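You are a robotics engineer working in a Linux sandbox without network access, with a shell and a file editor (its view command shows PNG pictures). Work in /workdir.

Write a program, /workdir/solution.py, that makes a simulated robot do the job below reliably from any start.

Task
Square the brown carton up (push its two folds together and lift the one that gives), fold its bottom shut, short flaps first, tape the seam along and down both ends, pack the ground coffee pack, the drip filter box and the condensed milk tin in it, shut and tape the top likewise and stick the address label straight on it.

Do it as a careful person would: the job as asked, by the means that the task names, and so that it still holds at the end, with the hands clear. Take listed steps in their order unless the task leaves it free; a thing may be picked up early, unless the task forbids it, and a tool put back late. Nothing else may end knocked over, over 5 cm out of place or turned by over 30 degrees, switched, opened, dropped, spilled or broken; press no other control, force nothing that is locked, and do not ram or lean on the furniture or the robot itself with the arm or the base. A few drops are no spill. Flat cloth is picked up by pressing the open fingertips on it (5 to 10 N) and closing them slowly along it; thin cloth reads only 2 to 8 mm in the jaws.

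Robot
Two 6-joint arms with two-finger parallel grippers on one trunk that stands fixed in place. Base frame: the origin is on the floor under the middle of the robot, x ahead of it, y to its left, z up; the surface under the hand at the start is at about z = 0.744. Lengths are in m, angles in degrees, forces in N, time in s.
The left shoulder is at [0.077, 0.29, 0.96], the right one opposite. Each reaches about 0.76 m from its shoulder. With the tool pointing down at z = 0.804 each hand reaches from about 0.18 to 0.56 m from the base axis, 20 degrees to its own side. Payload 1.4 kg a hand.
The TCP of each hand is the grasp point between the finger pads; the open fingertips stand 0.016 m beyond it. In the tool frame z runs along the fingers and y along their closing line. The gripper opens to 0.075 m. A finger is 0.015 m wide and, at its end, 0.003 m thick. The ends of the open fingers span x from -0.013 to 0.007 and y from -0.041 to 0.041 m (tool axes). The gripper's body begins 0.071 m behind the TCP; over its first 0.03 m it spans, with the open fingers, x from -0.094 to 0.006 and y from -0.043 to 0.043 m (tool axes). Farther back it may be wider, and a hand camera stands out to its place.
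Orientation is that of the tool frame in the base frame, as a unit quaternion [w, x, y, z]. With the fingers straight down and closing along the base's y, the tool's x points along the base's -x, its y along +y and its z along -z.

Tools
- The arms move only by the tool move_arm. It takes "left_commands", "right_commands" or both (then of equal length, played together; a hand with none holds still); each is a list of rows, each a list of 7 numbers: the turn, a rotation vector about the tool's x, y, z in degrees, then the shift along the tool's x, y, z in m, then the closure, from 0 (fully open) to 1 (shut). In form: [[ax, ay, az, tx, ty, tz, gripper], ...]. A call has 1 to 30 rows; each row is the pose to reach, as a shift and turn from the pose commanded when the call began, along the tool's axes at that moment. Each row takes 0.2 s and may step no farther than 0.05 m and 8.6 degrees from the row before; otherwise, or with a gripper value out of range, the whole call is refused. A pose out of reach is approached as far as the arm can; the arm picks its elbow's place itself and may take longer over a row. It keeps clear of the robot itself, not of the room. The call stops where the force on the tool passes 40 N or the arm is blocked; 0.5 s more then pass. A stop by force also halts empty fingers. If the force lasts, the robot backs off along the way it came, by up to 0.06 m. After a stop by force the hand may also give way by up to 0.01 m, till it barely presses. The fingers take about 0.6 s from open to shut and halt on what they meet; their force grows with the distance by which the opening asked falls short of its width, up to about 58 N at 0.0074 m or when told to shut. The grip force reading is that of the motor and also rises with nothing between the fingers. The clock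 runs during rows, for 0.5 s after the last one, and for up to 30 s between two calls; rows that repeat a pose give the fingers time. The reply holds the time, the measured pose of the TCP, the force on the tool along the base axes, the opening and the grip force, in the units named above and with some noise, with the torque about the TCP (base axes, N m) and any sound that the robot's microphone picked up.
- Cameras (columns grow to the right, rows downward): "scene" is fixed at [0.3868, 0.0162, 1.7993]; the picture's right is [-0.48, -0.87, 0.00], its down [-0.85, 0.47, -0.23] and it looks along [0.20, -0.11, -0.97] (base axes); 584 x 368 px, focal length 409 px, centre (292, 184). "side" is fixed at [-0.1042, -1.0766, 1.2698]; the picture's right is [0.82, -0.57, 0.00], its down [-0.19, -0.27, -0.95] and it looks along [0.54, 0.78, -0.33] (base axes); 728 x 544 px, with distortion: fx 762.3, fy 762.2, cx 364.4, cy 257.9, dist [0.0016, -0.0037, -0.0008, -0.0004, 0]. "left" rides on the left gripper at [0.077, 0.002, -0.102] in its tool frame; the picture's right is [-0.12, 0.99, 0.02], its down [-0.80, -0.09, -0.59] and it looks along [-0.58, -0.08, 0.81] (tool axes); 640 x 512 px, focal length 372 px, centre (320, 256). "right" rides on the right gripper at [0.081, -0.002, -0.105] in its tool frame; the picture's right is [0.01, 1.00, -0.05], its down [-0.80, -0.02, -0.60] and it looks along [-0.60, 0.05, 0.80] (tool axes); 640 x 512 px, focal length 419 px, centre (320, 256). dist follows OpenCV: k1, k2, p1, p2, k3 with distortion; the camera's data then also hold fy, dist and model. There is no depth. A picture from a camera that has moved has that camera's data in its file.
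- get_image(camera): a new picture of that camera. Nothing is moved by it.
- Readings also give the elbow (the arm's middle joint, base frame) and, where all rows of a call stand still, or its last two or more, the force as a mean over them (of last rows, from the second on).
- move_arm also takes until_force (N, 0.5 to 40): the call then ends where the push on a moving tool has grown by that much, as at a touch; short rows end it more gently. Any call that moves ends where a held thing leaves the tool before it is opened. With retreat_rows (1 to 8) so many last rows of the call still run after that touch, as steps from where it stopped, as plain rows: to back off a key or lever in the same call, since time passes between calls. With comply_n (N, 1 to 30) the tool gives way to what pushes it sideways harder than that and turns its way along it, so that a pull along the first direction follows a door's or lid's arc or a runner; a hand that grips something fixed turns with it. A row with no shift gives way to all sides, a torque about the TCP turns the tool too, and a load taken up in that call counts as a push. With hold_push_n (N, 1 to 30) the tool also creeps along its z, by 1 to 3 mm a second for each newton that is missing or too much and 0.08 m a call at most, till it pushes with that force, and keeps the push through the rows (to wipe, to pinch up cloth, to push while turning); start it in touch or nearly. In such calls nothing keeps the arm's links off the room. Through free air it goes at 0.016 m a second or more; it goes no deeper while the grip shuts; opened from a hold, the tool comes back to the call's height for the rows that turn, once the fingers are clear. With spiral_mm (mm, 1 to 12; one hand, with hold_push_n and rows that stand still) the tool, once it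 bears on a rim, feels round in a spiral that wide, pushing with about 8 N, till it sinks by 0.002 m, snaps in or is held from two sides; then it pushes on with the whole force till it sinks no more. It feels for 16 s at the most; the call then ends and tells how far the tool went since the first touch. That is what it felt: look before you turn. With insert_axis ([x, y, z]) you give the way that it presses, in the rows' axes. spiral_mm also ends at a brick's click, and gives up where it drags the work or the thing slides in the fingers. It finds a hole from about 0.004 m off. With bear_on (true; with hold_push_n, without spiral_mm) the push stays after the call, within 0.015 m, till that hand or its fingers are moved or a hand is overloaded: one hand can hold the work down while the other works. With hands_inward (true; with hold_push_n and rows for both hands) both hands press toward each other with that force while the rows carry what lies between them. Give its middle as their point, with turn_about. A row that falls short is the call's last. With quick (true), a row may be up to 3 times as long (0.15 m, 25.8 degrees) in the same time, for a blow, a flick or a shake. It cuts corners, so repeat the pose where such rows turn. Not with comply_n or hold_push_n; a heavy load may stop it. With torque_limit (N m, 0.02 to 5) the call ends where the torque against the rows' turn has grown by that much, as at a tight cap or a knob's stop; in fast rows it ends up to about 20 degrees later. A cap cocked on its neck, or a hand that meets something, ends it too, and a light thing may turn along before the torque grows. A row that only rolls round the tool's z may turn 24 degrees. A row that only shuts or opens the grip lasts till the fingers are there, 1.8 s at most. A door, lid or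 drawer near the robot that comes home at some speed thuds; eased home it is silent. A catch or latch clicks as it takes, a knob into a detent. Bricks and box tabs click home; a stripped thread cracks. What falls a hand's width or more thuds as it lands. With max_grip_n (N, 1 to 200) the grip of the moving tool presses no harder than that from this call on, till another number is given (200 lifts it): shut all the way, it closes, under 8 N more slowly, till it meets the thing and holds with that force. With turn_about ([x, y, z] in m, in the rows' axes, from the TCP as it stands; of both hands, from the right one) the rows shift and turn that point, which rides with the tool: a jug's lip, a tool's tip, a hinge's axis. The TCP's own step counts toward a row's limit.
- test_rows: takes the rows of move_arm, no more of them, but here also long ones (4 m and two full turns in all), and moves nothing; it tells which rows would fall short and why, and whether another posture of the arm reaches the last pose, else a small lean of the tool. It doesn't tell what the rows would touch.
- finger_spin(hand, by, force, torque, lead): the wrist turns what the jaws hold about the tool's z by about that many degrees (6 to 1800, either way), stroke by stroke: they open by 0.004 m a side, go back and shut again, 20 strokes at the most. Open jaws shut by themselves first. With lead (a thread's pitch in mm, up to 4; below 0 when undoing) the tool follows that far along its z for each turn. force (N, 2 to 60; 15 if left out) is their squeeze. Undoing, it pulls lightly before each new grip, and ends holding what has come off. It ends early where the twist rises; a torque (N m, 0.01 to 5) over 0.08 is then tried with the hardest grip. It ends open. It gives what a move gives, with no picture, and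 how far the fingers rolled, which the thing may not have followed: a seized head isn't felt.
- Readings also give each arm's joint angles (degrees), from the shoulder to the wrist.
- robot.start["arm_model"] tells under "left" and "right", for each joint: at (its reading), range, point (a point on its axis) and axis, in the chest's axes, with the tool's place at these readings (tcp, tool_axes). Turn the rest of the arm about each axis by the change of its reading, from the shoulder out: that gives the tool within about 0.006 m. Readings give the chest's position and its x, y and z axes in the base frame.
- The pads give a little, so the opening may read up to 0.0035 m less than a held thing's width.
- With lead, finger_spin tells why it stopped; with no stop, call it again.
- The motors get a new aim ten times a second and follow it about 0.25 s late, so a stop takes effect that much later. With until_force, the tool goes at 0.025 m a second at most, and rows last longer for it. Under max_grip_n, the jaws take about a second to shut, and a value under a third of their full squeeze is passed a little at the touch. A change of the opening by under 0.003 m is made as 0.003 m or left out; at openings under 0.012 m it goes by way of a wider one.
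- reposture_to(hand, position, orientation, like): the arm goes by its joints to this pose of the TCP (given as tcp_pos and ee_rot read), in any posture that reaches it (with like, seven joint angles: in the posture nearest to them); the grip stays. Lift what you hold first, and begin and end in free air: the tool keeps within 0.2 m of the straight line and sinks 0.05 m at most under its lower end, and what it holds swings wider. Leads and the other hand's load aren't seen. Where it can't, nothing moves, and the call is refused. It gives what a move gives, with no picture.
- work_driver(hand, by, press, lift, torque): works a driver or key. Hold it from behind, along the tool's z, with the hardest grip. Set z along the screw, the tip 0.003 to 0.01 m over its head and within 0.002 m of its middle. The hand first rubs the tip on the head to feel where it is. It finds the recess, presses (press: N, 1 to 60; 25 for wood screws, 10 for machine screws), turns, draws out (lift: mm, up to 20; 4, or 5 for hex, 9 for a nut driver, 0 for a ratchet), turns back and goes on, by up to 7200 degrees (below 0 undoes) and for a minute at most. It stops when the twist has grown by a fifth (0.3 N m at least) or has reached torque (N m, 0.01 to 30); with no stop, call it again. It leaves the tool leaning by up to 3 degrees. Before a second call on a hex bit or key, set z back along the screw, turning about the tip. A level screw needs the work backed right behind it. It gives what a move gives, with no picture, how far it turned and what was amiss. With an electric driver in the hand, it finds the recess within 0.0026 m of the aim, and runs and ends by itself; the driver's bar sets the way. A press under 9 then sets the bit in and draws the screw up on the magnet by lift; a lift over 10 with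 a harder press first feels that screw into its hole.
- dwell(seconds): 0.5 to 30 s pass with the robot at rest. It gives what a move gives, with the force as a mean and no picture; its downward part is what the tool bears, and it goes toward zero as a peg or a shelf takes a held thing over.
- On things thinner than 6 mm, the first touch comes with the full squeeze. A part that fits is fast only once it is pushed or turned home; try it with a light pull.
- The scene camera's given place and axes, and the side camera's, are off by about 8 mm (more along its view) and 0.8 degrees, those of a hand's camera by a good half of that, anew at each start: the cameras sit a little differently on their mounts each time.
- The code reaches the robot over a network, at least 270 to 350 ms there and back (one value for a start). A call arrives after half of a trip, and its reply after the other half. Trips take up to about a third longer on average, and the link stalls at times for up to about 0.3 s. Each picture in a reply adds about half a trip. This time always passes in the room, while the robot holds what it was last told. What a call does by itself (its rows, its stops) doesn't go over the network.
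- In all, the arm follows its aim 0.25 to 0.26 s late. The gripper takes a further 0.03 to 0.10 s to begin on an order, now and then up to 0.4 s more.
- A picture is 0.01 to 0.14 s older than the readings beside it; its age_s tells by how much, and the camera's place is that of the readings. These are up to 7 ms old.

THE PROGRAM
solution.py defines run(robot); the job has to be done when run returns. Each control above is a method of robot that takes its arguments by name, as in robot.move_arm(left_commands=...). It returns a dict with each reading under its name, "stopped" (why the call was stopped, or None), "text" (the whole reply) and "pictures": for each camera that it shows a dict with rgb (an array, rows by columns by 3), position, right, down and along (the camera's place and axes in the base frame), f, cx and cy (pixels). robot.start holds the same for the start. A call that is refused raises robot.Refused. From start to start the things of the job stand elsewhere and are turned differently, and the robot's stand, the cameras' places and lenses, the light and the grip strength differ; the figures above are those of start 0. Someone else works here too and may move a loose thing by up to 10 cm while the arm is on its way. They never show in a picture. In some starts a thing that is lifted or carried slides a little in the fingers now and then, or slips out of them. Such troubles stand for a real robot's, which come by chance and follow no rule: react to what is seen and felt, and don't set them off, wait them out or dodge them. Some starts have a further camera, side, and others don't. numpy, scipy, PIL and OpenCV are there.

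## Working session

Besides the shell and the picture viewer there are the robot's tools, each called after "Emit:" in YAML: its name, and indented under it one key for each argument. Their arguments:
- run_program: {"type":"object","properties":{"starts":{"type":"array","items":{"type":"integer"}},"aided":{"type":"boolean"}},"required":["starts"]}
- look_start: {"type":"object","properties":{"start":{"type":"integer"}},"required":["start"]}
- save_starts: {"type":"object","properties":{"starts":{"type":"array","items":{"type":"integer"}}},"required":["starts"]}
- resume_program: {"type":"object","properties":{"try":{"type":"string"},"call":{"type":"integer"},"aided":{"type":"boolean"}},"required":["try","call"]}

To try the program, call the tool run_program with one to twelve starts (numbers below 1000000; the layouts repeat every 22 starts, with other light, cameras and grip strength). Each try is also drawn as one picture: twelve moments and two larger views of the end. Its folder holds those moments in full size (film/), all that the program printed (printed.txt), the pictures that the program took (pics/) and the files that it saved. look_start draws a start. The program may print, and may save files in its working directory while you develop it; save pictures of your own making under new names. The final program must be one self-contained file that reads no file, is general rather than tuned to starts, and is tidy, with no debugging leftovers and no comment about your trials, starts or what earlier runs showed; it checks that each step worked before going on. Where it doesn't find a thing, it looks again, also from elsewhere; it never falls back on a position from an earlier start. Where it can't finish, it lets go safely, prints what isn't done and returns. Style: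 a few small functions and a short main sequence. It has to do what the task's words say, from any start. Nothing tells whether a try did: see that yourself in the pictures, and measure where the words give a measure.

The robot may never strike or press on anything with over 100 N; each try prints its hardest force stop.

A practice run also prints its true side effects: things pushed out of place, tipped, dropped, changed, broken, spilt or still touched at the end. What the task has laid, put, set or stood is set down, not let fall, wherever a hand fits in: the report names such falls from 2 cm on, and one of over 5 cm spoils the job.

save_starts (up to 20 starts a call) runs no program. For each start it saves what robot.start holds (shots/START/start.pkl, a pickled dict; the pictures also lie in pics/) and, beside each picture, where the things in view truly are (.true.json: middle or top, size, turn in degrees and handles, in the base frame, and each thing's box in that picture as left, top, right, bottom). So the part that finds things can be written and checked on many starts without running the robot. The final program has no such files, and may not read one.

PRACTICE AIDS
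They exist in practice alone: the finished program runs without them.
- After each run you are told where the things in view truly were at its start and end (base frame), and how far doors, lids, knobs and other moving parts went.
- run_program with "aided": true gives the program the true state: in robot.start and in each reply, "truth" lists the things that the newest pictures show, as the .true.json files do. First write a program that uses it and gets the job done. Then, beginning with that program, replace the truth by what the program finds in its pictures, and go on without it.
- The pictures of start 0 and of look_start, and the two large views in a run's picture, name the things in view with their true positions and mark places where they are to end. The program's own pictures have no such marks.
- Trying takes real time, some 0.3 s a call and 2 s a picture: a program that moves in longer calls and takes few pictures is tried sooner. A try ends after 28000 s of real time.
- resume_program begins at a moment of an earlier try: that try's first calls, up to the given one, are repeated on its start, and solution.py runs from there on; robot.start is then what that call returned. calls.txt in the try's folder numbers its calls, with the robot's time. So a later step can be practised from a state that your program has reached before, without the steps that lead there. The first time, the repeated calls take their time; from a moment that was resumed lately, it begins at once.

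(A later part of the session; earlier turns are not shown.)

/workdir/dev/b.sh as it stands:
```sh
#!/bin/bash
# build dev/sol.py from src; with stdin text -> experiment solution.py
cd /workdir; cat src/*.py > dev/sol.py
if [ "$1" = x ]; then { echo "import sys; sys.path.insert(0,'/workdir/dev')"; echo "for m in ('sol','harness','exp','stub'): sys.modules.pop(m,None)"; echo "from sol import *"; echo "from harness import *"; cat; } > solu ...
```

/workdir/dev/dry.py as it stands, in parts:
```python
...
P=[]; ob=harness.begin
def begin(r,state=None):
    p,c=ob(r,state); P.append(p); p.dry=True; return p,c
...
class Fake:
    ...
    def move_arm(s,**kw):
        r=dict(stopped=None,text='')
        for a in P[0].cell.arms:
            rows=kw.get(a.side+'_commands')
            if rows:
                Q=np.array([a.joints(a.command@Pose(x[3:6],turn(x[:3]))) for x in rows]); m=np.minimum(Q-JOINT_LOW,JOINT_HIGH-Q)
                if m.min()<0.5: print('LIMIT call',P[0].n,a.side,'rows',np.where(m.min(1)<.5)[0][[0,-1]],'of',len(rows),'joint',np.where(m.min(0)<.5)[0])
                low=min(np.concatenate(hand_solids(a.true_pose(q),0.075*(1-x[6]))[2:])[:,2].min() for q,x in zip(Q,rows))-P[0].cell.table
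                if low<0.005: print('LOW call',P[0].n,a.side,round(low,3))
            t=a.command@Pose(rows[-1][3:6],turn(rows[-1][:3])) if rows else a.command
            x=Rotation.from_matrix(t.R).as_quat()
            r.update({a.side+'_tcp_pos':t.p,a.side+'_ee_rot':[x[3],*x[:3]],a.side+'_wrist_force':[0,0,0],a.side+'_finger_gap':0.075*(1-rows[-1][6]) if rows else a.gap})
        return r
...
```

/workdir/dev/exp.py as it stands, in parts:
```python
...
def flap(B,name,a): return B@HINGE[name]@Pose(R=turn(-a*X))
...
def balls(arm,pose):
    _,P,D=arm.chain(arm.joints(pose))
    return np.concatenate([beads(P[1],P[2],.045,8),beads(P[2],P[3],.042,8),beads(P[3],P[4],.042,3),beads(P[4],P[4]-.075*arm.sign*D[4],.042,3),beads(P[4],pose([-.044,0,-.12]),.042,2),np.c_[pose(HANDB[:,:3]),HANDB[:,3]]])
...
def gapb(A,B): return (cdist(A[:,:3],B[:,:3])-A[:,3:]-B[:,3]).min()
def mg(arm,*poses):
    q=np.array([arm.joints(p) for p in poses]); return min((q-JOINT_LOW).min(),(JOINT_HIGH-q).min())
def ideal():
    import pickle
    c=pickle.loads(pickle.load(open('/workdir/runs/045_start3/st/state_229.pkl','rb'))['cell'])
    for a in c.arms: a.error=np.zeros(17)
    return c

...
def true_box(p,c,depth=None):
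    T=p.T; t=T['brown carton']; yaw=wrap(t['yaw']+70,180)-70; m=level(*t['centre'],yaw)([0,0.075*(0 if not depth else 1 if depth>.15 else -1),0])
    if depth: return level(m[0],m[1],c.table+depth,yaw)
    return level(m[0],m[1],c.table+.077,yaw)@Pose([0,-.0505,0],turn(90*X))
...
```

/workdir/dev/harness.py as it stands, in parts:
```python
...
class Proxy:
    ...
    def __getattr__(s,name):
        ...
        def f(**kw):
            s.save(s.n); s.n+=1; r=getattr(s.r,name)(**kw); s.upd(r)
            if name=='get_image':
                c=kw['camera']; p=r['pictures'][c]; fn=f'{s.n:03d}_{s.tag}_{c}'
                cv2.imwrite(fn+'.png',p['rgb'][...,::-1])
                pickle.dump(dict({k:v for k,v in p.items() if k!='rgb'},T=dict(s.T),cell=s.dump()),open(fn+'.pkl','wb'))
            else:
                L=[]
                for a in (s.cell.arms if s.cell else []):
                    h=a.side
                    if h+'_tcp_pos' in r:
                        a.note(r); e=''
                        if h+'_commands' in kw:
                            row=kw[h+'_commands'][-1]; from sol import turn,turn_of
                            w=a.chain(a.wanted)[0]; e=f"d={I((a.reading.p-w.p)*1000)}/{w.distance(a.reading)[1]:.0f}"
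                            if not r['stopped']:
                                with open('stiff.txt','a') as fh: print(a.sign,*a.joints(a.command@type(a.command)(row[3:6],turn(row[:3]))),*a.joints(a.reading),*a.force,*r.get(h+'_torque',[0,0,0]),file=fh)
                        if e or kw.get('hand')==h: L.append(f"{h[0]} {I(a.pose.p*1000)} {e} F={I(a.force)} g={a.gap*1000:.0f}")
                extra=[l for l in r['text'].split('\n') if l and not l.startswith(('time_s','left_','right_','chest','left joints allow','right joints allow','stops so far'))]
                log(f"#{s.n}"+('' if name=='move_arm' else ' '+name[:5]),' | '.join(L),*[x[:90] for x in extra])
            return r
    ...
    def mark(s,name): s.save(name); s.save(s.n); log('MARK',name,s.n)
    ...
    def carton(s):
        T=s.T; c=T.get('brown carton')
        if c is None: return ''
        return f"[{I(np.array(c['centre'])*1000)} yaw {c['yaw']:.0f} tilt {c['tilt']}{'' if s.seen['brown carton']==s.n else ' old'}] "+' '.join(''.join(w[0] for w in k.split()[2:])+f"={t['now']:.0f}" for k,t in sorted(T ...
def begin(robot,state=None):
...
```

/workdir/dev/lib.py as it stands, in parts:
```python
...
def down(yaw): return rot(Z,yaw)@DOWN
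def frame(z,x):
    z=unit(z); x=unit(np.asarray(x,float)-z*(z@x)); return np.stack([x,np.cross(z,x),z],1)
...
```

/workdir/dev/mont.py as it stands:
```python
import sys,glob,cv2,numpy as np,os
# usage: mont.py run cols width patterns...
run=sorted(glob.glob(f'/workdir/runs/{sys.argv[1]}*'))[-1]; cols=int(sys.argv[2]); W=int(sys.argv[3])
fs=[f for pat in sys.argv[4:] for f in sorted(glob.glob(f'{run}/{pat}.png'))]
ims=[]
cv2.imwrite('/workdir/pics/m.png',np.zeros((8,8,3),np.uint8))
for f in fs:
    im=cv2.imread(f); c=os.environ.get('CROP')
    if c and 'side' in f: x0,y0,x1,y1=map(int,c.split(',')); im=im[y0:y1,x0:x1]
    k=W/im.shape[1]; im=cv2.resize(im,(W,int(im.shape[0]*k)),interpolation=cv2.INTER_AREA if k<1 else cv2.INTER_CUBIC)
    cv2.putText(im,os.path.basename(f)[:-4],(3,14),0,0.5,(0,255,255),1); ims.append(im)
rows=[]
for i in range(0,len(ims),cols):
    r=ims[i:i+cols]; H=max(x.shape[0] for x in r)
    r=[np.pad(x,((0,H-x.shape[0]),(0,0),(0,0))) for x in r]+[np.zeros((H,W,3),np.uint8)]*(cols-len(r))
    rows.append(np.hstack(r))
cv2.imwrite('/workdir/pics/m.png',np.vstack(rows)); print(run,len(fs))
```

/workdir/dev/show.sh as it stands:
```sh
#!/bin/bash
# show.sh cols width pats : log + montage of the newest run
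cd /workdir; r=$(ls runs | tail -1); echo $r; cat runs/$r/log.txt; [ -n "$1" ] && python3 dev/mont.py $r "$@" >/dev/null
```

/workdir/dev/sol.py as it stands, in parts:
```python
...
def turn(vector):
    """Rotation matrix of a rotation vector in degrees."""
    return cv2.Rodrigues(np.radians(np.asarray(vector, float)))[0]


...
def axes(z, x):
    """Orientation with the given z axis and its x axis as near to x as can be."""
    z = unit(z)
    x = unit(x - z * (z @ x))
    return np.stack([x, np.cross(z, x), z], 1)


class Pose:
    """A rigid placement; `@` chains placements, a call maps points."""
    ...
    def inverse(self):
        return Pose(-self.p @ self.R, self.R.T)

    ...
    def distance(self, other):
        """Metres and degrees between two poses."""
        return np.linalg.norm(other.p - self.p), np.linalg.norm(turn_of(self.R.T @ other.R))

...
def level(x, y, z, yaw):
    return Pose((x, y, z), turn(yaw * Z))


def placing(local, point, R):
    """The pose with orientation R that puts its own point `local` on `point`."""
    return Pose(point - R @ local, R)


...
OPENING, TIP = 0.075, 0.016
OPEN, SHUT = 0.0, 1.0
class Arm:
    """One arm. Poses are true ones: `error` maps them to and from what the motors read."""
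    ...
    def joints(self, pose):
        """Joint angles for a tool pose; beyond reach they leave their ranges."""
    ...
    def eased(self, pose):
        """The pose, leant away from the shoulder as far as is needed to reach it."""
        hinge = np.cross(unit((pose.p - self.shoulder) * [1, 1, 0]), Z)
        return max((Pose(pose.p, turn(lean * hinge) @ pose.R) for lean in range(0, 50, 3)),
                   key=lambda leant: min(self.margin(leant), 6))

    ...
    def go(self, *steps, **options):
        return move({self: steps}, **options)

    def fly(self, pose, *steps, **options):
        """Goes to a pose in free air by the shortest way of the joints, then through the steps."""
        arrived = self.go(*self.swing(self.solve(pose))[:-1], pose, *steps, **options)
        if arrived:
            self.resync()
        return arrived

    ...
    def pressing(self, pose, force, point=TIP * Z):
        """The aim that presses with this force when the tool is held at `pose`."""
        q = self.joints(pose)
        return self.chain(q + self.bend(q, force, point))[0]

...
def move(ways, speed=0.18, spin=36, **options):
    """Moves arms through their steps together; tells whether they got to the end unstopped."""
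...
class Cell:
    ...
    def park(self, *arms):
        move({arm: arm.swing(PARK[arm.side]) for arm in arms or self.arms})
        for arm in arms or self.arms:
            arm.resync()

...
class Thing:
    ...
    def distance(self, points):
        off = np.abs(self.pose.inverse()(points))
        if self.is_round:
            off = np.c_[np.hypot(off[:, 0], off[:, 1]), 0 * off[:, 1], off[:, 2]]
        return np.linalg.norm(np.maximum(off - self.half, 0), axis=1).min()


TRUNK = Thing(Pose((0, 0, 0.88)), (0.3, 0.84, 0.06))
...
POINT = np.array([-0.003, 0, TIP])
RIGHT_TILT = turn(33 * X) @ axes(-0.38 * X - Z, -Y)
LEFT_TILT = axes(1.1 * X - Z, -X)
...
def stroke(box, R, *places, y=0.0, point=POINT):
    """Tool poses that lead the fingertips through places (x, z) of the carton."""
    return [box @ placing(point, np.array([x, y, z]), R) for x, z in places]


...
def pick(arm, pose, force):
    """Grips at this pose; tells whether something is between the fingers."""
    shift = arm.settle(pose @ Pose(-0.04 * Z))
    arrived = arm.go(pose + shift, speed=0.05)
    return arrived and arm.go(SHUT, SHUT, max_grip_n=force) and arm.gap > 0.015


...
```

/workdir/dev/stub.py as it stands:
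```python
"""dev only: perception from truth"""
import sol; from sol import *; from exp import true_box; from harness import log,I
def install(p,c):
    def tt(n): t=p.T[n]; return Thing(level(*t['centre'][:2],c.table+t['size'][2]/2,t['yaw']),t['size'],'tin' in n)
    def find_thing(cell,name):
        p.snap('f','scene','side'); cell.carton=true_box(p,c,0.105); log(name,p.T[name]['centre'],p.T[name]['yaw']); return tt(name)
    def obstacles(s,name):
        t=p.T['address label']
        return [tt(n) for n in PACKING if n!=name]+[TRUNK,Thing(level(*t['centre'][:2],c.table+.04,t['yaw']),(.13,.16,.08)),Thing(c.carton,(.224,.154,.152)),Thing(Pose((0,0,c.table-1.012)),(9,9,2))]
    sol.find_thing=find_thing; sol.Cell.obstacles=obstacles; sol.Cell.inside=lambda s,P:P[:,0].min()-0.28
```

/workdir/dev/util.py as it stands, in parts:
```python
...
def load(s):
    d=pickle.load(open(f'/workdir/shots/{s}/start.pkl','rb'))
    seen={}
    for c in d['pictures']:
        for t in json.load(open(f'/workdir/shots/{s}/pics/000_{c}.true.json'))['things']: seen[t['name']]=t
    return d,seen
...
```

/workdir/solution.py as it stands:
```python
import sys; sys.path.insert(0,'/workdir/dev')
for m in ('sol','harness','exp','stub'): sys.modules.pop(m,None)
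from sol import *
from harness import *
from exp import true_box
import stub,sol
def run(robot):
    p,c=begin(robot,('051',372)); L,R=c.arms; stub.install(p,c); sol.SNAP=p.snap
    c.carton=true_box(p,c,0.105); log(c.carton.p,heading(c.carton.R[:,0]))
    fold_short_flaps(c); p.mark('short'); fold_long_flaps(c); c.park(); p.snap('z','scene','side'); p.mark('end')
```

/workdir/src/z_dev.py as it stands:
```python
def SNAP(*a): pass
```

```bash
cd /workdir && CROP=130,40,620,450 dev/show.sh 4 400 '*_side'
```

```text
052_start3
[ 0.409 -0.269  0.85 ] -62.0
#373 l 281,-188,946 d=-2,4,-16/1 F=-2,4,-2 g=75 | r 471,-410,978 d=-2,1,-3/0 F=-5,3,-2 g=0
#374 l 309,-243,892 d=-1,0,-13/1 F=-2,2,0 g=3 | r 466,-397,916 d=-1,6,-3/1 F=-2,1,-2 g=0
#375 r 424,-321,846 d=-4,7,0/1 F=-1,1,4 g=0
   a [475,-230,801 yaw -61 tilt 90] bbf=90 fbf=90 ftf=-1 lw=90 rbf=90 rtf=102
#377 r 454,-381,844 d=-2,0,-5/0 F=3,-5,1 g=0
#378 l 333,-128,898 d=-3,4,-19/1 F=1,0,2 g=0
#379 l 369,-199,855 d=1,-8,-2/3 F=3,-4,3 g=0 | r 457,-381,842 d=1,0,-4/1 F=-3,2,1 g=0
   b [475,-230,801 yaw -60 tilt 90] bbf=90 ftf=-1 lbf=90 ltf=92 rbf=90 rtf=53 rw=90
#381 r 461,-393,938 d=-4,5,-3/1 F=-3,1,-2 g=75
#382 r 396,-254,845 d=-11,6,-2/3 F=-2,2,3 g=74
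   c [475,-230,801 yaw -60 tilt 90] bbf=90 fbf=90 ftf=-1 lbf=90 ltf=95 rbf=90 rtf=89 rw=90
MARK short 383
#384 l 331,-120,901 d=0,4,-18/1 F=0,-2,-2 g=45
#385 l 402,-93,904 d=-1,6,-24/2 F=0,0,2 g=45
#386 l 430,-149,893 d=0,1,-15/1 F=-2,2,1 g=2
#387 l 403,-159,884 d=6,9,-9/7 F=3,-1,4 g=3
   d [486,-217,805 yaw -54 tilt 90] bbf=90 fbf=90 ftf=37 lbf=90 ltf=94 rbf=90 rtf=87 rw=90
#389 r 366,-336,953 d=0,2,-3/0 F=0,0,-1 g=75
#390 l 384,-173,861 d=4,2,6/12 F=1,3,6 g=2 left hand out of reach, approached as far as the arm can: row 9 (row 9: the arm would meet
   e [474,-229,802 yaw -59 tilt 90] bbf=90 fbf=90 ftf=72 lbf=90 ltf=88 rbf=90 rtf=89 rw=90
#392 l 384,-173,861 d=-18,2,-35/29 F=-1,2,5 g=2 left hand out of reach, approached as far as the arm can: row 1 (row 1: the arm would meet
#393 l 385,-171,871 d=45,-38,9/3 F=2,-2,5 g=38 left hand out of reach, approached as far as the arm can: row 1 (row 1: the arm would meet
   f [473,-230,801 yaw -58 tilt 90] bbf=90 fbf=90 ftf=50 lbf=90 ltf=87 rbf=90 rtf=87 rw=90
#395 l 273,-173,915 d=2,-4,-12/3 F=1,-4,-2 g=46
#396 l 294,-223,893 d=-3,-4,-15/3 F=-1,1,1 g=0
#397 l 327,-206,881 d=-4,-5,-12/3 F=-1,1,3 g=0
   d [447,-218,801 yaw -51 tilt 90] bbf=90 fbf=90 ftf=34 lbf=90 ltf=85 rbf=90 rtf=85 rw=90
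#399 l 344,-196,868 d=-5,-1,11/6 F=-5,5,10 g=0
   e [488,-210,801 yaw -64 tilt 90] bbf=90 fbf=90 ftf=77 lbf=90 ltf=89 rbf=90 rtf=89 rw=90
#401 l 331,-205,878 d=0,-4,-16/3 F=2,-2,0 g=38
#402 l 315,-148,894 d=0,-3,-14/4 F=2,-3,-1 g=45
   f [481,-210,801 yaw -62 tilt 90] bbf=90 btf=-2 fbf=90 ftf=38 lbf=90 ltf=86 rbf=90 rtf=86 rw=90
#404 l 255,286,1104 d=14,-13,16/3 F=-1,-1,-2 g=45 | r 211,-354,1109 d=-2,0,-1/0 F=-1,-1,-1 g=75
#405 repos l 234,300,1088  F=0,-2,2 g=45
   z [481,-210,801 yaw -62 tilt 90] bbf=90 btf=-2 ftf=38 ltf=86 rbf=90 rtf=86 rw=90
MARK end 407
```

View /workdir/pics/m.png

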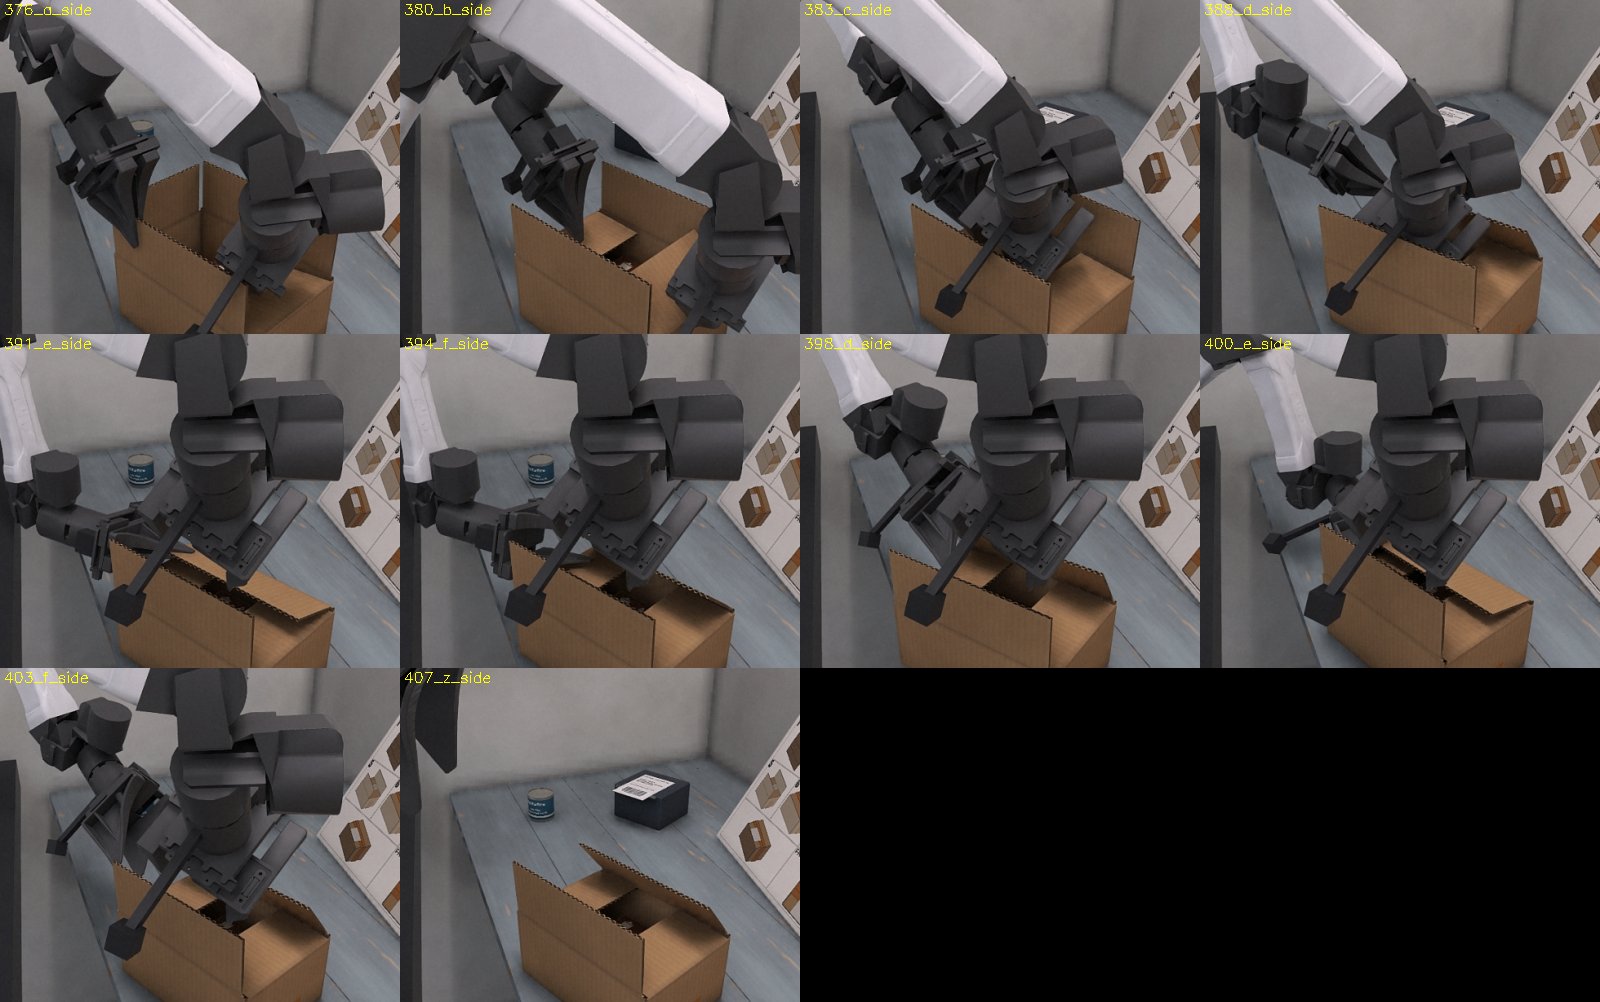

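```bash
cd /workdir && ls runs/052_start3 | head -50 | tr '\n' ' '; grep -n "39[0-3]" runs/052_start3/calls.txt | cut -c1-400 | head; cat runs/052_start3/printed.txt | head
```

```text
376_a_side.pkl 376_a_side.png 380_b_side.pkl 380_b_side.png 383_c_side.pkl 383_c_side.png 388_d_side.pkl 388_d_side.png 391_e_side.pkl 391_e_side.png 394_f_side.pkl 394_f_side.png 398_d_side.pkl 398_d_side.png 400_e_side.pkl 400_e_side.png 403_f_side.pkl 403_f_side.png 406_z_scene.pkl 406_z_scene.png 407_z_side.pkl 407_z_side.png calls.txt film film.png log.txt pics printed.txt solution.py st stiff.txt 187:187 391.3 s move_arm
188:188 392.9 s move_arm
390:390 858.9 s move_arm
391:391 859.2 s get_image
392:392 860.5 s move_arm
393:393 862.0 s move_arm
```

```bash
cd /workdir && sed -i "s/\*\[x\[:90\] for x in extra\]/*[x.replace(' hand out of reach, approached as far as the arm can',' OOR')[:130] for x in extra]/" dev/harness.py && python3 - <<'E'
import re
s=open('/workdir/dev/dry.py').read()
s=s.replace("        for a in P[0].cell.arms:\n            rows=kw.get","""        from exp import balls,gapb
        A=P[0].cell.arms; n=max([len(kw.get(a.side+'_commands',[])) for a in A])
        if n:
            Bs=[[balls(a,a.command@Pose(x[3:6],turn(x[:3]))) for x in kw.get(a.side+'_commands',[[0]*7]*n)] for a in A]
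            g=[gapb(x,y) for x,y in zip(*Bs)]
            if min(g)<0.01: print('ARMS call',P[0].n,'row',np.argmin(g),'of',n,round(min(g)*1000))
            for a,B in zip(A,Bs):
                g=[min(TRUNK.distance(b[None,:3])-b[3] for b in x[8:]) for x in B]
                if min(g)<0.025: print('TRUNK call',P[0].n,a.side,'row',np.argmin(g),'of',n,round(min(g)*1000))
        for a in P[0].cell.arms:
            rows=kw.get""")
open('/workdir/dev/dry.py','w').write(s)
E
python3 dev/dry.py; cd dev; python3 - <<'E'
import pickle
from exp import *
c=pickle.loads(pickle.load(open('/workdir/runs/052_start3/st/state_392.pkl','rb'))['cell'])
L,R=c.arms
B=balls(L,L.reading); print(np.round(B[12:23],3)); print([round(TRUNK.distance(b[None,:3])-b[3],3) for b in B[8:]], gapb(B,balls(R,R.reading)), L.joints(L.reading).round())
E
```

```text
TRUNK call 390 left row 10 of 11 -29
TRUNK call 392 left row 0 of 13 -29
TRUNK call 395 left row 5 of 6 1
TRUNK call 396 left row 0 of 6 9
dry ok 406
[[ 0.152  0.021  1.003  0.042]
 [ 0.158  0.004  0.971  0.042]
 [ 0.163 -0.013  0.94   0.042]
 [ 0.169 -0.03   0.909  0.042]
 [ 0.169 -0.03   0.909  0.042]
 [ 0.18  -0.065  0.911  0.042]
 [ 0.192 -0.1    0.914  0.042]
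 [ 0.192 -0.1    0.914  0.042]
 [ 0.191 -0.097  0.951  0.042]
 [ 0.19  -0.095  0.989  0.042]
 [ 0.192 -0.1    0.914  0.042]]
[np.float64(0.176), np.float64(0.145), np.float64(0.113), np.float64(0.082), np.float64(0.051), np.float64(0.02), np.float64(-0.009), np.float64(-0.023), np.float64(-0.023), np.float64(-0.012), np.float64(0.0), np.float64(0.0), np.float64(0.016), np.float64(0.046), np.float64(0.0), np.float64(0.035), np.float64(0.141), np.float64(0.114), np.float64(0.053), np.float64(0.106), np.float64(0.155), np.float64(0.188)] 0.12550727151448024 [ 72.  50. 114. -79. 120. -71.]
```

```bash
cd /workdir/dev; cat >> exp.py <<'E'
def tg(arm,*poses): return min(min(TRUNK.distance(b[None,:3])-b[3] for b in balls(arm,p)[8:]) for p in poses)
E
python3 - <<'E'
from exp import *
c=ideal(); L,R=c.arms
for W in [(.42,-.17,.179,-58),(.41,-.27,.105,-62),(.41,-.27,.105,-56),(.43,-.27,.105,-58)]:
    box=level(W[0],W[1],.74+W[2],W[3]); print(W)
    for name,end in (('back',1),('front',-1)):
        out=[]
        for t in (-.2,-.1,0,.1,.2,.35,.5):
            P=[box@flap(Pose(),name,a)@Pose((0.095*end,0,0.057),axes((-end,0,-t),-Z))@Pose(-o*Z) for a,o in ((0,.05),(0,0),(42,0),(42,.05),(84,0))]
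            out.append(f"{t}:{mg(L,*P):.0f}/{tg(L,*P)*1000:.0f}")
        print(' ',name,*out)
E
```

```text
(0.42, -0.17, 0.179, -58)
  back -0.2:-9/44 -0.1:0/34 0:2/26 0.1:4/19 0.2:6/14 0.35:9/9 0.5:13/7
  front -0.2:-10/8 -0.1:1/24 0:3/28 0.1:6/33 0.2:9/39 0.35:14/47 0.5:19/62
(0.41, -0.27, 0.105, -62)
  back -0.2:-11/45 -0.1:-4/34 0:4/25 0.1:6/16 0.2:8/9 0.35:12/1 0.5:16/-4
  front -0.2:-13/-24 -0.1:-4/-23 0:5/-1 0.1:7/26 0.2:10/42 0.35:15/40 0.5:20/39
(0.41, -0.27, 0.105, -56)
  back -0.2:-13/25 -0.1:-4/17 0:5/8 0.1:7/1 0.2:10/-5 0.35:15/-11 0.5:20/-15
  front -0.2:-11/-42 -0.1:-4/-35 0:4/-6 0.1:6/20 0.2:8/22 0.35:12/18 0.5:17/17
(0.43, -0.27, 0.105, -58)
  back -0.2:-10/47 -0.1:-2/37 0:6/28 0.1:8/20 0.2:11/14 0.35:15/6 0.5:20/1
  front -0.2:-10/-20 -0.1:-2/-19 0:6/1 0.1:9/28 0.2:11/48 0.35:16/45 0.5:21/44
```

```bash
cd /workdir/dev; cat > s8.py <<'E'
from exp import *
import sol
c=ideal(); L,R=c.arms
def ev(W,tb,tf):
    box=level(W[0],W[1],.74+W[2],W[3])
    steady=box@Pose((-0.07,-0.075,0.055),axes(X-Z,-X))
    PR=stroke(box,RIGHT_TILT,(0.15,0.11),(0.14,0.058),(0.048,0.056),(0.055,-0.015),(.09,.08),(.14,-.012))+stroke(box,RIGHT_TILT,(-.01,.11),(-.052,0),point=POINT+.04*Y)+stroke(box,RIGHT_TILT,(.06,.09),(.06,0),y=.045)
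    PL=[steady,steady@Pose(-.07*Z)]+stroke(box,LEFT_TILT,(-.15,.1),(-.14,.058),(-.048,.055),(-.075,0))
    for name,end,t in (('back',1,tb),('front',-1,tf)):
        PL+=[box@flap(Pose(),name,a)@Pose((0.095*end,0,0.057),axes((-end,0,-t),-Z))@Pose(-o*Z) for a,o in ((0,.05),(0,0),(42,0),(42,.05),(84,0))]
    return mg(L,*PL),tg(L,*PL)*1000,mg(R,*PR)
for d,xs,ys in ((.179,(.40,.43,.46),(-.14,-.18,-.22)),(.105,(.42,.45,.48),(-.19,-.23,-.27))):
  for x in xs:
    for y in ys:
        print(d,x,y,*[f"{yaw}:"+'/'.join(f'{v:.0f}' for v in ev((x,y,d,yaw),.3,.35)) for yaw in (-50,-55,-60,-66,-72)])
E
python3 s8.py
```

```text
0.179 0.4 -0.14 -50:5/-13/-8 -55:3/-9/1 -60:2/-2/8 -66:1/9/15 -72:1/23/21
0.179 0.4 -0.18 -50:9/-12/-22 -55:9/-7/-6 -60:8/1/2 -66:6/13/9 -72:6/27/15
0.179 0.4 -0.22 -50:14/-10/-27 -55:15/-5/-18 -60:13/4/-6 -66:12/16/2 -72:11/31/9
0.179 0.43 -0.14 -50:7/2/-20 -55:6/10/-11 -60:4/19/3 -66:4/32/12 -72:4/48/19
0.179 0.43 -0.18 -50:13/5/-25 -55:11/13/-19 -60:10/23/-5 -66:9/36/6 -72:9/52/13
0.179 0.43 -0.22 -50:17/8/-30 -55:17/16/-25 -60:15/26/-20 -66:14/40/-2 -72:14/56/7
0.179 0.46 -0.14 -50:9/24/-23 -55:8/33/-17 -60:7/43/-11 -66:7/57/6 -72:8/74/16
0.179 0.46 -0.18 -50:15/28/-29 -55:13/36/-23 -60:12/47/-17 -66:12/61/-2 -72:12/78/10
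0.179 0.46 -0.22 -50:20/30/-34 -55:19/40/-28 -60:18/50/-22 -66:17/65/-15 -72:17/81/2
0.105 0.42 -0.19 -50:0/-15/2 -55:-0/-5/10 -60:-2/6/17 -66:-3/20/24 -72:-4/36/30
0.105 0.42 -0.23 -50:6/-13/-8 -55:7/-4/3 -60:5/7/10 -66:3/20/18 -72:3/36/24
0.105 0.42 -0.27 -50:12/-14/-21 -55:13/-5/-8 -60:12/6/2 -66:10/20/10 -72:10/35/18
0.105 0.45 -0.19 -50:4/9/-13 -55:2/18/3 -60:1/28/12 -66:0/42/21 -72:0/58/28
0.105 0.45 -0.23 -50:10/8/-19 -55:9/17/-13 -60:8/28/4 -66:7/42/14 -72:6/57/22
0.105 0.45 -0.27 -50:16/7/-25 -55:16/16/-19 -60:15/27/-13 -66:13/41/6 -72:13/57/15
0.105 0.48 -0.19 -50:7/30/-19 -55:5/39/-11 -60:4/50/2 -66:4/64/16 -72:4/80/25
0.105 0.48 -0.23 -50:14/29/-25 -55:12/39/-17 -60:11/50/-10 -66:10/64/8 -72:10/80/19
0.105 0.48 -0.27 -50:12/29/-32 -55:19/38/-24 -60:18/49/-17 -66:16/63/-9 -72:12/77/10
```

```bash
cd /workdir && cat > src/h_fold.py <<'E'
# ---------------------------------------------------------------- folding the flaps
# The erected carton's frame lies in the middle of its upper opening: x to the right along the seam, y away.

HINGE = {"front": level(0, -0.075, 0, 0), "right": level(0.11, 0, -0.0035, 90),
         "back": level(0, 0.075, 0, 180), "left": level(-0.11, 0, -0.0035, -90)}
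POINT = np.array([-0.003, 0, TIP])
RIGHT_TILT = turn(33 * X) @ axes(-0.38 * X - Z, -Y)
LEFT_TILT = axes(1.1 * X - Z, -X)
PRESS_TILT = axes(0.8 * X - Z, -X)


def flap(name, angle):
    return HINGE[name] @ Pose(R=turn(-angle * X))


def stroke(box, R, *places, y=0.0, point=POINT):
    """Tool poses that lead the fingertips through places (x, z) of the carton."""
    return [box @ placing(point, np.array([x, y, z]), R) for x, z in places]


def roll(box, name, start, end):
    """Tool poses that turn a long flap, held by its left end, from one angle to another."""
    way = 1 if name == "back" else -1
    hold = Pose((0.097 * way, 0, 0.057), axes((-way, 0, -0.33), -Z))
    return [box @ flap(name, angle) @ hold for angle in np.linspace(start, end, 6)]


def fold_short_flaps(cell, box):
    """Slides the carton to `box`, creases both short flaps and leaves the right hand holding them down."""
    left, right = cell.arms
    steady = Pose((-0.07, -0.075, 0.055), axes(X - Z, -X))
    left.fly(cell.carton @ steady @ Pose(-0.08 * Z), OPEN)
    left.go(cell.carton @ steady, SHUT, SHUT, box @ steady, speed=0.07, spin=15, max_grip_n=200)
    cell.carton = box
    first, *push = stroke(box, RIGHT_TILT, (0.15, 0.12), (0.14, 0.058), (0.048, 0.056), (0.045, 0.03), (0.06, -0.006))
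    right.fly(first, SHUT)
    right.go(*push, speed=0.06)
    SNAP('a')

    right.go(*stroke(box, RIGHT_TILT, (0.09, 0.08), (0.14, 0.04), (0.14, -0.012), (0.115, -0.012)), speed=0.1)
    left.go(0.5, 0.5, left.aim @ Pose(-0.07 * Z), SHUT, *stroke(box, LEFT_TILT, (-0.15, 0.1), (-0.14, 0.058)))
    move({left: stroke(box, LEFT_TILT, (-0.048, 0.055), (-0.045, 0.027), (-0.075, 0)),
          right: stroke(box, RIGHT_TILT, (0.103, -0.015), (0.103, -0.015), (0.115, -0.015))}, speed=0.05)
    SNAP('b')

    right.go(*stroke(box, RIGHT_TILT, (0.14, -0.004), (0.135, 0.08)), OPEN)
    right.go(*stroke(box, RIGHT_TILT, (-0.01, 0.11), (-0.05, 0.02), (-0.052, -0.003), y=0.005,
                     point=POINT + 0.04 * Y), speed=0.08)
    SNAP('c')


def fold_long_flaps(cell, goal):
    """Rolls both long flaps in, slides the carton to `goal` and leaves the left hand holding it shut."""
    (left, right), box = cell.arms, cell.carton

    def pinch(first, *rest):
        left.go(0.3, first @ Pose(-0.06 * Z))
        left.go(first, SHUT, SHUT, speed=0.08)
        left.go(*rest, speed=0.05)

    left.go(*stroke(box, LEFT_TILT, (-0.15, 0.06)))
    pinch(*roll(box, "back", 0, 42))
    SNAP('d')
    right.go(right.aim @ Pose(-0.14 * Z), SHUT, speed=0.1)
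    left.go(*roll(box, "back", 42, 82), speed=0.05)
    SNAP('e')
    left.go(*roll(box, "back", 82, 42), 0.5, 0.5, speed=0.08)
    left.go(left.aim @ Pose(-0.06 * Z))
    pinch(*roll(box, "front", 0, 82))
    SNAP('f')
    left.go(*roll(box, "front", 82, 60), roll(goal, "front", 60, 60)[0], speed=0.06, spin=15)
    cell.carton = goal

    above, *press = map(right.eased, stroke(goal, RIGHT_TILT, (0.06, 0.1), (0.06, 0.04), y=0.055)
                        + stroke(goal, RIGHT_TILT, (0.06, -0.002), y=0.03))
    right.go(above)
    right.go(*press, speed=0.06)
    SNAP('g')
    left.go(*roll(goal, "front", 60, 45), 0.5, 0.5)
    left.go(left.aim @ Pose(-0.06 * Z), OPEN, *stroke(goal, PRESS_TILT, (-0.13, 0.085), (-0.04, 0.08), y=-0.018))
    shut, = stroke(goal, PRESS_TILT, (-0.04, 0.004))
    left.go(*stroke(goal, PRESS_TILT, (-0.04, 0.045), y=-0.016), *stroke(goal, PRESS_TILT, (-0.04, 0.03)), shut,
            left.pressing(shut, -15 * Z), speed=0.05)
    right.go(above)
    SNAP('h')


E
cat > src/i_tape.py <<'E'
# ---------------------------------------------------------------- taping
# The tape gun's frame lies in its roller: x from the handle to the nose, y to the side of the roll.

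ROLLER = 0.0125
SHUT_BOX = np.array([0.1118, 0.0768, 0.002])  # half length, half width and top of the shut carton


def gun_grip(way):
    """The hand on the gun's handle, its camera toward the nose (1) or away from it (-1)."""
    return Pose((-0.2, 0.032, -0.004), axes(turn(-22 * Y) @ -Z, way * X))


def take_gun(cell, gun, way):
    """Lifts the gun with the right hand; returns the hand's pose in the gun's frame."""
    arm, pose = cell.right, gun @ gun_grip(way)
    arm.fly(arm.eased(pose + 0.2 * Z), OPEN, arm.eased(pose + 0.1 * Z))
    pick(arm, pose, 200)
    held = gun.inverse() @ arm.pose
    held.p[1] = 0.032
    arm.load = (6.3, held.inverse()([-0.1, 0.05, 0]))
    arm.go(arm.eased(pose + 0.05 * Z), arm.eased(pose + 0.15 * Z), speed=0.1)
    return held


def lay_gun(cell, gun, held):
    arm, pose = cell.right, gun @ held
    arm.fly(arm.eased(pose + 0.2 * Z), arm.eased(pose + 0.1 * Z), pose + 0.03 * Z, speed=0.14)
    arm.go(pose, speed=0.04)
    arm.load = Arm.load
    arm.go(pose, OPEN, OPEN, arm.eased(pose + 0.06 * Z), arm.eased(pose + 0.18 * Z))


def tape_seam(cell, held):
    """Rolls tape up the right end, along the seam and down the left end, while the left hand holds the carton."""
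    (left, right), box = cell.arms, cell.carton
    end, _, top = SHUT_BOX

    def at(x, z, facing, lean, force, off=0.0):
        """The aim that presses the roller on the point (x, z) of a face turned `facing` degrees from the top."""
        normal = turn(facing * Y) @ Z
        gun = Pose([x, 0, z] + (ROLLER + off) * normal, turn(-lean * Y) @ axes(-Y, -Z))
        return right.pressing(box @ gun @ held, -force * box.R @ normal, held.inverse().p)

    right.fly(at(end, 0.06, 90, 15, 0, 0.08), at(end, -0.058, 90, 15, 0, 0.03))
    SNAP('i')
    right.go(at(end, -0.058, 90, 15, 0), at(end, -0.058, 90, 15, 6), at(end, -0.012, 90, 15, 6),
             *[at(end, top, facing, 15, 1) for facing in (90, 60, 30, 0)],
             at(end - 0.01, top, 0, 15, 7), at(0.025, top, 0, 5, 7), speed=0.035)
    SNAP('j')
    hold = box @ placing(POINT, np.array([-0.05, 0.055, top]), axes(turn(-50 * Z) @ turn(-68 * Y) @ -Z, -Z))
    left.go(*stroke(box, PRESS_TILT, (-0.04, 0.004), (-0.07, 0.03)), SHUT, hold + 0.03 * Z, speed=0.1)
    left.go(hold, left.pressing(hold, -15 * Z), speed=0.05)
    SNAP('k'); MARK('half')
    right.go(at(-0.04, top, 0, 35, 7), at(0.01 - end, top, 0, 58, 7), speed=0.035, spin=20)
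    SNAP('l')
    right.go(*[at(-end, top, -facing, 58, 1) for facing in (0, 30, 60, 90)], at(-end, -0.012, -90, 58, 6), speed=0.035)
    SNAP('m')
    right.go(at(-end, -0.058, -90, 58, 6), speed=0.035)
    SNAP('n'); MARK('down')
    right.go(at(-end, -0.058, -90, 58, 0, 0.01), at(-end, -0.06, -90, 40, 0, 0.12), speed=0.05, spin=20)
    SNAP('o')
    left.go(hold, hold + 0.04 * Z + 0.05 * box.R[:, 1])
    cell.park(left)
    right.go(at(-end, 0.07, -90, 25, 0, 0.08), at(0.1, top, 0, 15, 0, 0.07))


E
echo "def MARK(*a): pass" >> src/z_dev.py
cat >> dev/exp.py <<'E'
def true_gun(p,c): t=p.T['red tape gun']; return level(*t['centre'][:2],c.table+.029,t['yaw'])@Pose([.141,-.05,0])
E
dev/b.sh x <<'E'
from exp import true_box,true_gun
import stub,sol
def run(robot):
    p,c=begin(robot,('051',372)); L,R=c.arms; stub.install(p,c); sol.SNAP=p.snap; sol.MARK=p.mark; c.park()
    c.carton=true_box(p,c,0.105)
    fold_short_flaps(c,level(.45,-.27,c.table+.105,-72)); p.mark('short'); fold_long_flaps(c,level(.43,-.25,c.table+.105,-55)); p.mark('shut')
    c.held=take_gun(c,true_gun(p,c),1); p.mark('gun')
    tape_seam(c,c.held)
    p.mark('end')
E
python3 dev/dry.py; grep -n MARK /tmp/dry/log.txt
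```

```text
TRUNK call 405 left row 1 of 14 17
TRUNK call 432 right row 6 of 7 16
TRUNK call 434 right row 5 of 12 1
TRUNK call 436 right row 0 of 4 17
TRUNK call 437 right row 0 of 20 17
dry ok 438
14:MARK short 385
38:MARK shut 408
47:MARK gun 416
58:MARK half 426
66:MARK down 433
72:MARK end 438
```

Emit:
resume_program:
  try: "051_start3"
  call: 372
  aided: true

```text
start 3: the program ran to its end; ended at 983 s after 68 calls; force stops 0; side effects: parcel phin broken; parcel gun is still touched; picture: runs/053_start3/film.png
truly, at the start (base frame, m): brown carton middle [0.365, -0.091, 0.751], turned -83.0 degrees; ground coffee pack middle [0.311, 0.262, 0.77], turned -73.0 degrees; brown carton inside top [0.32, -0.096, 0.827], turned -83.0 degrees; drip filter box middle [0.309, 0.133, 0.784], turned -24.0 degrees; condensed milk tin middle [0.382, 0.287, 0.777], turned -39.0 degrees; address label middle [0.615, 0.224, 0.824], turned -56.0 degrees; brown carton left bottom flap middle [0.276, -0.066, 0.757], turned to 0.0 degrees (shut 90.0, open 0.0); brown carton front bottom flap middle [0.276, -0.102, 0.751], turned to 0.0 degrees (shut 90.0, open 0.0); brown carton left wall middle [0.36, -0.056, 0.757], turned to 2.0 degrees (shut 90.0, open 0.0); brown carton left top flap middle [0.445, -0.046, 0.757], turned to 0.0 degrees (shut 90.0, open 0.0); brown carton back bottom flap middle [0.295, -0.251, 0.76], turned to 0.0 degrees (shut 90.0, open 0.0); brown carton front top flap middle [0.453, -0.08, 0.751], turned to 0.0 degrees (shut 90.0, open 0.0); brown carton back wall middle [0.383, -0.24, 0.76], turned to 178.0 degrees (shut 90.0, open 0.0); brown carton right bottom flap middle [0.303, -0.285, 0.753], turned to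 -0.0 degrees (shut 90.0, open 0.0); brown carton right wall middle [0.387, -0.275, 0.753], turned to 2.0 degrees (shut 90.0, open 0.0); brown carton back top flap middle [0.471, -0.229, 0.76], turned to 0.0 degrees (shut 90.0, open 0.0)
truly, at the end (base frame, m): brown carton middle [0.478, -0.261, 0.801], turned -61.0 degrees; drip filter box middle [0.37, -0.263, 0.791], turned -60.0 degrees; condensed milk tin middle [0.41, 0.296, 0.777], turned -39.0 degrees; address label middle [0.615, 0.224, 0.824], turned -56.0 degrees; red tape gun middle [0.498, -0.337, 1.106], turned -46.0 degrees; brown carton front top flap middle [0.452, -0.275, 0.876], turned to 50.5 degrees (shut 90.0, open 0.0); brown carton back top flap middle [0.369, -0.321, 0.876], turned to 50.5 degrees (shut 90.0, open 0.0); brown carton right top flap middle [0.446, -0.363, 0.85], turned to 87.0 degrees (shut 90.0, open 0.0); brown carton left top flap middle [0.375, -0.233, 0.85], turned to 87.0 degrees (shut 90.0, open 0.0); brown carton right wall middle [0.464, -0.396, 0.801], turned to 89.9 degrees (shut 90.0, open 0.0); brown carton back wall middle [0.343, -0.335, 0.801], turned to 90.1 degrees (shut 90.0, open 0.0); brown carton left wall middle [0.357, -0.2, 0.801], turned to 89.9 degrees (shut 90.0, open 0.0); brown carton right bottom flap middle [0.446, -0.363, 0.754], turned to 89.7 degrees (shut 90.0, open 0.0); brown carton back bottom flap middle [0.377, -0.317, 0.751], turned to 90.0 degrees (shut 90.0, open 0.0)
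truly, parts that move: brown carton left bottom flap turns from 90 (shut) to 0 (open) degrees: 0 at the start, 0 to 89.8 on the way, 89.7 at the end; brown carton front bottom flap turns from 90 (shut) to 0 (open) degrees: 0 at the start, 0 to 90.2 on the way, 90 at the end; brown carton left wall turns from 90 (shut) to 0 (open) degrees: 2 at the start, 2 to 90 on the way, 89.9 at the end; brown carton left top flap turns from 90 (shut) to 0 (open) degrees: 0 at the start, 0 to 90 on the way, 87 at the end; brown carton back bottom flap turns from 90 (shut) to 0 (open) degrees: 0 at the start, 0 to 90.2 on the way, 90 at the end; brown carton front top flap turns from 90 (shut) to 0 (open) degrees: 0 at the start, -1.1 to 90 on the way, 50.5 at the end; brown carton back wall turns from 90 (shut) to 0 (open) degrees: 178 at the start, 90 to 178 on the way, 90.1 at the end; brown carton right bottom flap turns from 90 (shut) to 0 (open) degrees: -0 at the start, -0 to 89.8 on the way, 89.7 at the end
```

```bash
cd /workdir && sed -i "s/and abs(t\['now'\])>1 and/and abs(t['now'])>1 and not(abs(t['now']-90)<.6 and ('bottom' in k or 'wall' in k)) and/" dev/harness.py; CROP=130,40,620,450 dev/show.sh 5 330 '*_[e-o]_side' | sed 's/ [a-z]bf=90//g; s/ [lr]w=90//g'
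```

```text
053_start3
#373 l 240,296,1075 d=0,1,-14/1 F=0,0,2 g=75 | r 211,-351,1108 d=-2,4,-1/1 F=0,0,2 g=67
#374 repos l 240,294,1087  F=0,1,-3 g=75
#375 repos r 211,-352,1108  F=0,1,0 g=67
#376 l 283,-190,962 d=0,2,0/0 F=-1,6,-1 g=75
#377 l 356,-226,906 d=-1,0,0/1 F=-3,6,0 g=2
#378 r 485,-421,979 d=-3,0,-2/1 F=6,-3,2 g=0
#379 r 457,-328,859 d=-3,8,4/3 F=0,3,4 g=0
   a [521,-241,801 yaw -71 tilt 90] ftf=-1 rtf=90
#381 r 476,-389,848 d=-1,-1,-1/0 F=4,-3,-1 g=0
#382 l 399,-121,914 d=-3,3,-3/1 F=1,0,2 g=0
#383 l 427,-199,874 d=3,-11,18/5 F=3,-5,3 g=0 | r 476,-391,845 d=-1,-3,-1/1 F=-4,3,0 g=0
   b [519,-242,801 yaw -70 tilt 90] ftf=-1 ltf=68 rtf=46
#385 r 482,-406,942 d=-1,1,1/0 F=4,-2,0 g=75
#386 r 442,-254,849 d=-7,6,3/3 F=-4,0,7 g=75
   c [519,-242,801 yaw -70 tilt 90] ftf=-1 ltf=86 rtf=87
MARK short 387
#388 l 401,-115,919 d=1,-1,1/0 F=2,-4,-1 g=0
#389 l 473,-99,922 d=0,1,-5/1 F=0,0,2 g=53
#390 l 492,-156,907 d=0,-1,0/1 F=-2,1,2 g=2
#391 l 460,-163,897 d=4,4,5/7 F=2,-2,5 g=3
   d [537,-231,805 yaw -64 tilt 90] ftf=36 ltf=90 rtf=88
#393 r 395,-329,957 d=-2,1,1/1 F=4,-1,1 g=0
#394 l 436,-173,857 d=-2,-1,-1/2 F=0,1,3 g=2
   e [529,-238,801 yaw -70 tilt 90] ftf=80 ltf=89 rtf=89
#396 l 454,-167,892 d=-1,0,-1/0 F=0,0,-4 g=38
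#397 l 424,-116,906 d=-1,0,-1/1 F=0,-3,-2 g=38
#398 l 333,-148,928 d=1,-1,3/1 F=1,-3,-3 g=52
#399 l 351,-202,907 d=2,0,0/1 F=-2,2,2 g=2
#400 l 406,-184,856 d=4,0,-2/2 F=-1,3,3 g=2
   f [525,-242,801 yaw -70 tilt 88] btf=78 ftf=36 ltf=89 rtf=89
#402 l 353,-186,878 d=-1,-1,0/1 F=3,-3,0 g=2
#403 r 509,-278,962 d=5,0,1/1 F=-3,1,-2 g=0
#404 r 501,-283,868 d=18,10,9/6 F=8,2,4 g=0
   g [476,-217,801 yaw -58 tilt 90] btf=60 ftf=48 ltf=88 rtf=88
#406 l 345,-191,891 d=-1,0,0/1 F=0,0,-2 g=38
#407 l 399,-218,945 d=6,-1,7/2 F=-1,3,1 g=75
#408 l 402,-209,854 d=21,-29,41/11 F=-3,4,20 g=75
#409 r 508,-277,962 d=4,2,1/2 F=-5,1,-2 g=0
   h [469,-230,801 yaw -64 tilt 90] btf=90 ftf=71 ltf=90 rtf=90
MARK shut 410
#411 r 461,-549,937 d=-4,2,1/1 F=0,2,0 g=75
#412 r 463,-552,872 d=-2,-1,1/1 F=-1,3,1 g=75
#413 repos r 467,-554,870  F=-6,5,0 g=75
#414 r 455,-565,806 d=-1,-1,-1/1 F=-2,2,2 g=75
#415 r 465,-552,771 d=1,-1,1/1 F=-2,1,2 g=75
#416 r 465,-552,769 d=0,-1,-1/1 F=-5,4,2 g=22
#417 r 468,-550,925 d=3,1,4/2 F=1,-2,-6 g=22
MARK gun 417
#418 r 524,-377,1055 d=-1,0,2/1 F=4,-2,-3 g=22
#419 r 509,-356,996 d=-1,0,2/1 F=4,-3,-5 g=22
#420 repos r 514,-358,1002  F=5,-2,-4 g=22
   i [469,-230,801 yaw -64 tilt 90] btf=90 ftf=69 ltf=90 rtf=90
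#422 r 484,-320,1069 d=10,-4,20/6 F=5,-2,-1 g=22
#423 r 457,-283,1065 d=10,-2,20/5 F=3,-1,-1 g=22
   j [469,-230,801 yaw -64 tilt 90] btf=90 ftf=83 ltf=90 rtf=90
#425 l 456,-162,887 d=5,0,2/1 F=-5,5,1 g=0
#426 l 441,-140,804 d=0,0,-1/1 F=1,0,1 g=0
   k [470,-230,801 yaw -65 tilt 90] btf=53 ftf=84 ltf=89 rtf=89
MARK half 427
#428 r 342,-118,1030 d=9,-3,20/6 F=1,-1,3 g=22
#429 r 287,-38,996 d=3,-7,10/6 F=-1,-3,-1 g=22
   l [470,-230,801 yaw -65 tilt 90] btf=53 ftf=90 ltf=90 rtf=90
#431 r 280,-41,976 d=1,0,4/3 F=0,0,-2 g=22
   m [476,-259,801 yaw -61 tilt 90] btf=52 ftf=52 ltf=87 rtf=87
#433 r 281,-49,937 d=2,-7,12/10 F=-3,3,5 g=22
   n [478,-261,801 yaw -61 tilt 90] btf=51 ftf=50 ltf=87 rtf=87
MARK down 434
#435 r 236,40,969 d=2,1,5/1 F=0,-1,-7 g=22
   o [478,-261,801 yaw -61 tilt 90] btf=50 ftf=50 ltf=87 rtf=87
#437 l 499,-135,901 d=7,-2,6/2 F=-6,3,0 g=0
#438 l 241,296,1088 d=1,2,0/0 F=1,0,1 g=0
#439 repos l 240,295,1088  F=0,1,1 g=0
#440 r 482,-316,1147 d=3,-4,10/3 F=-3,1,-7 g=22
MARK end 440
```

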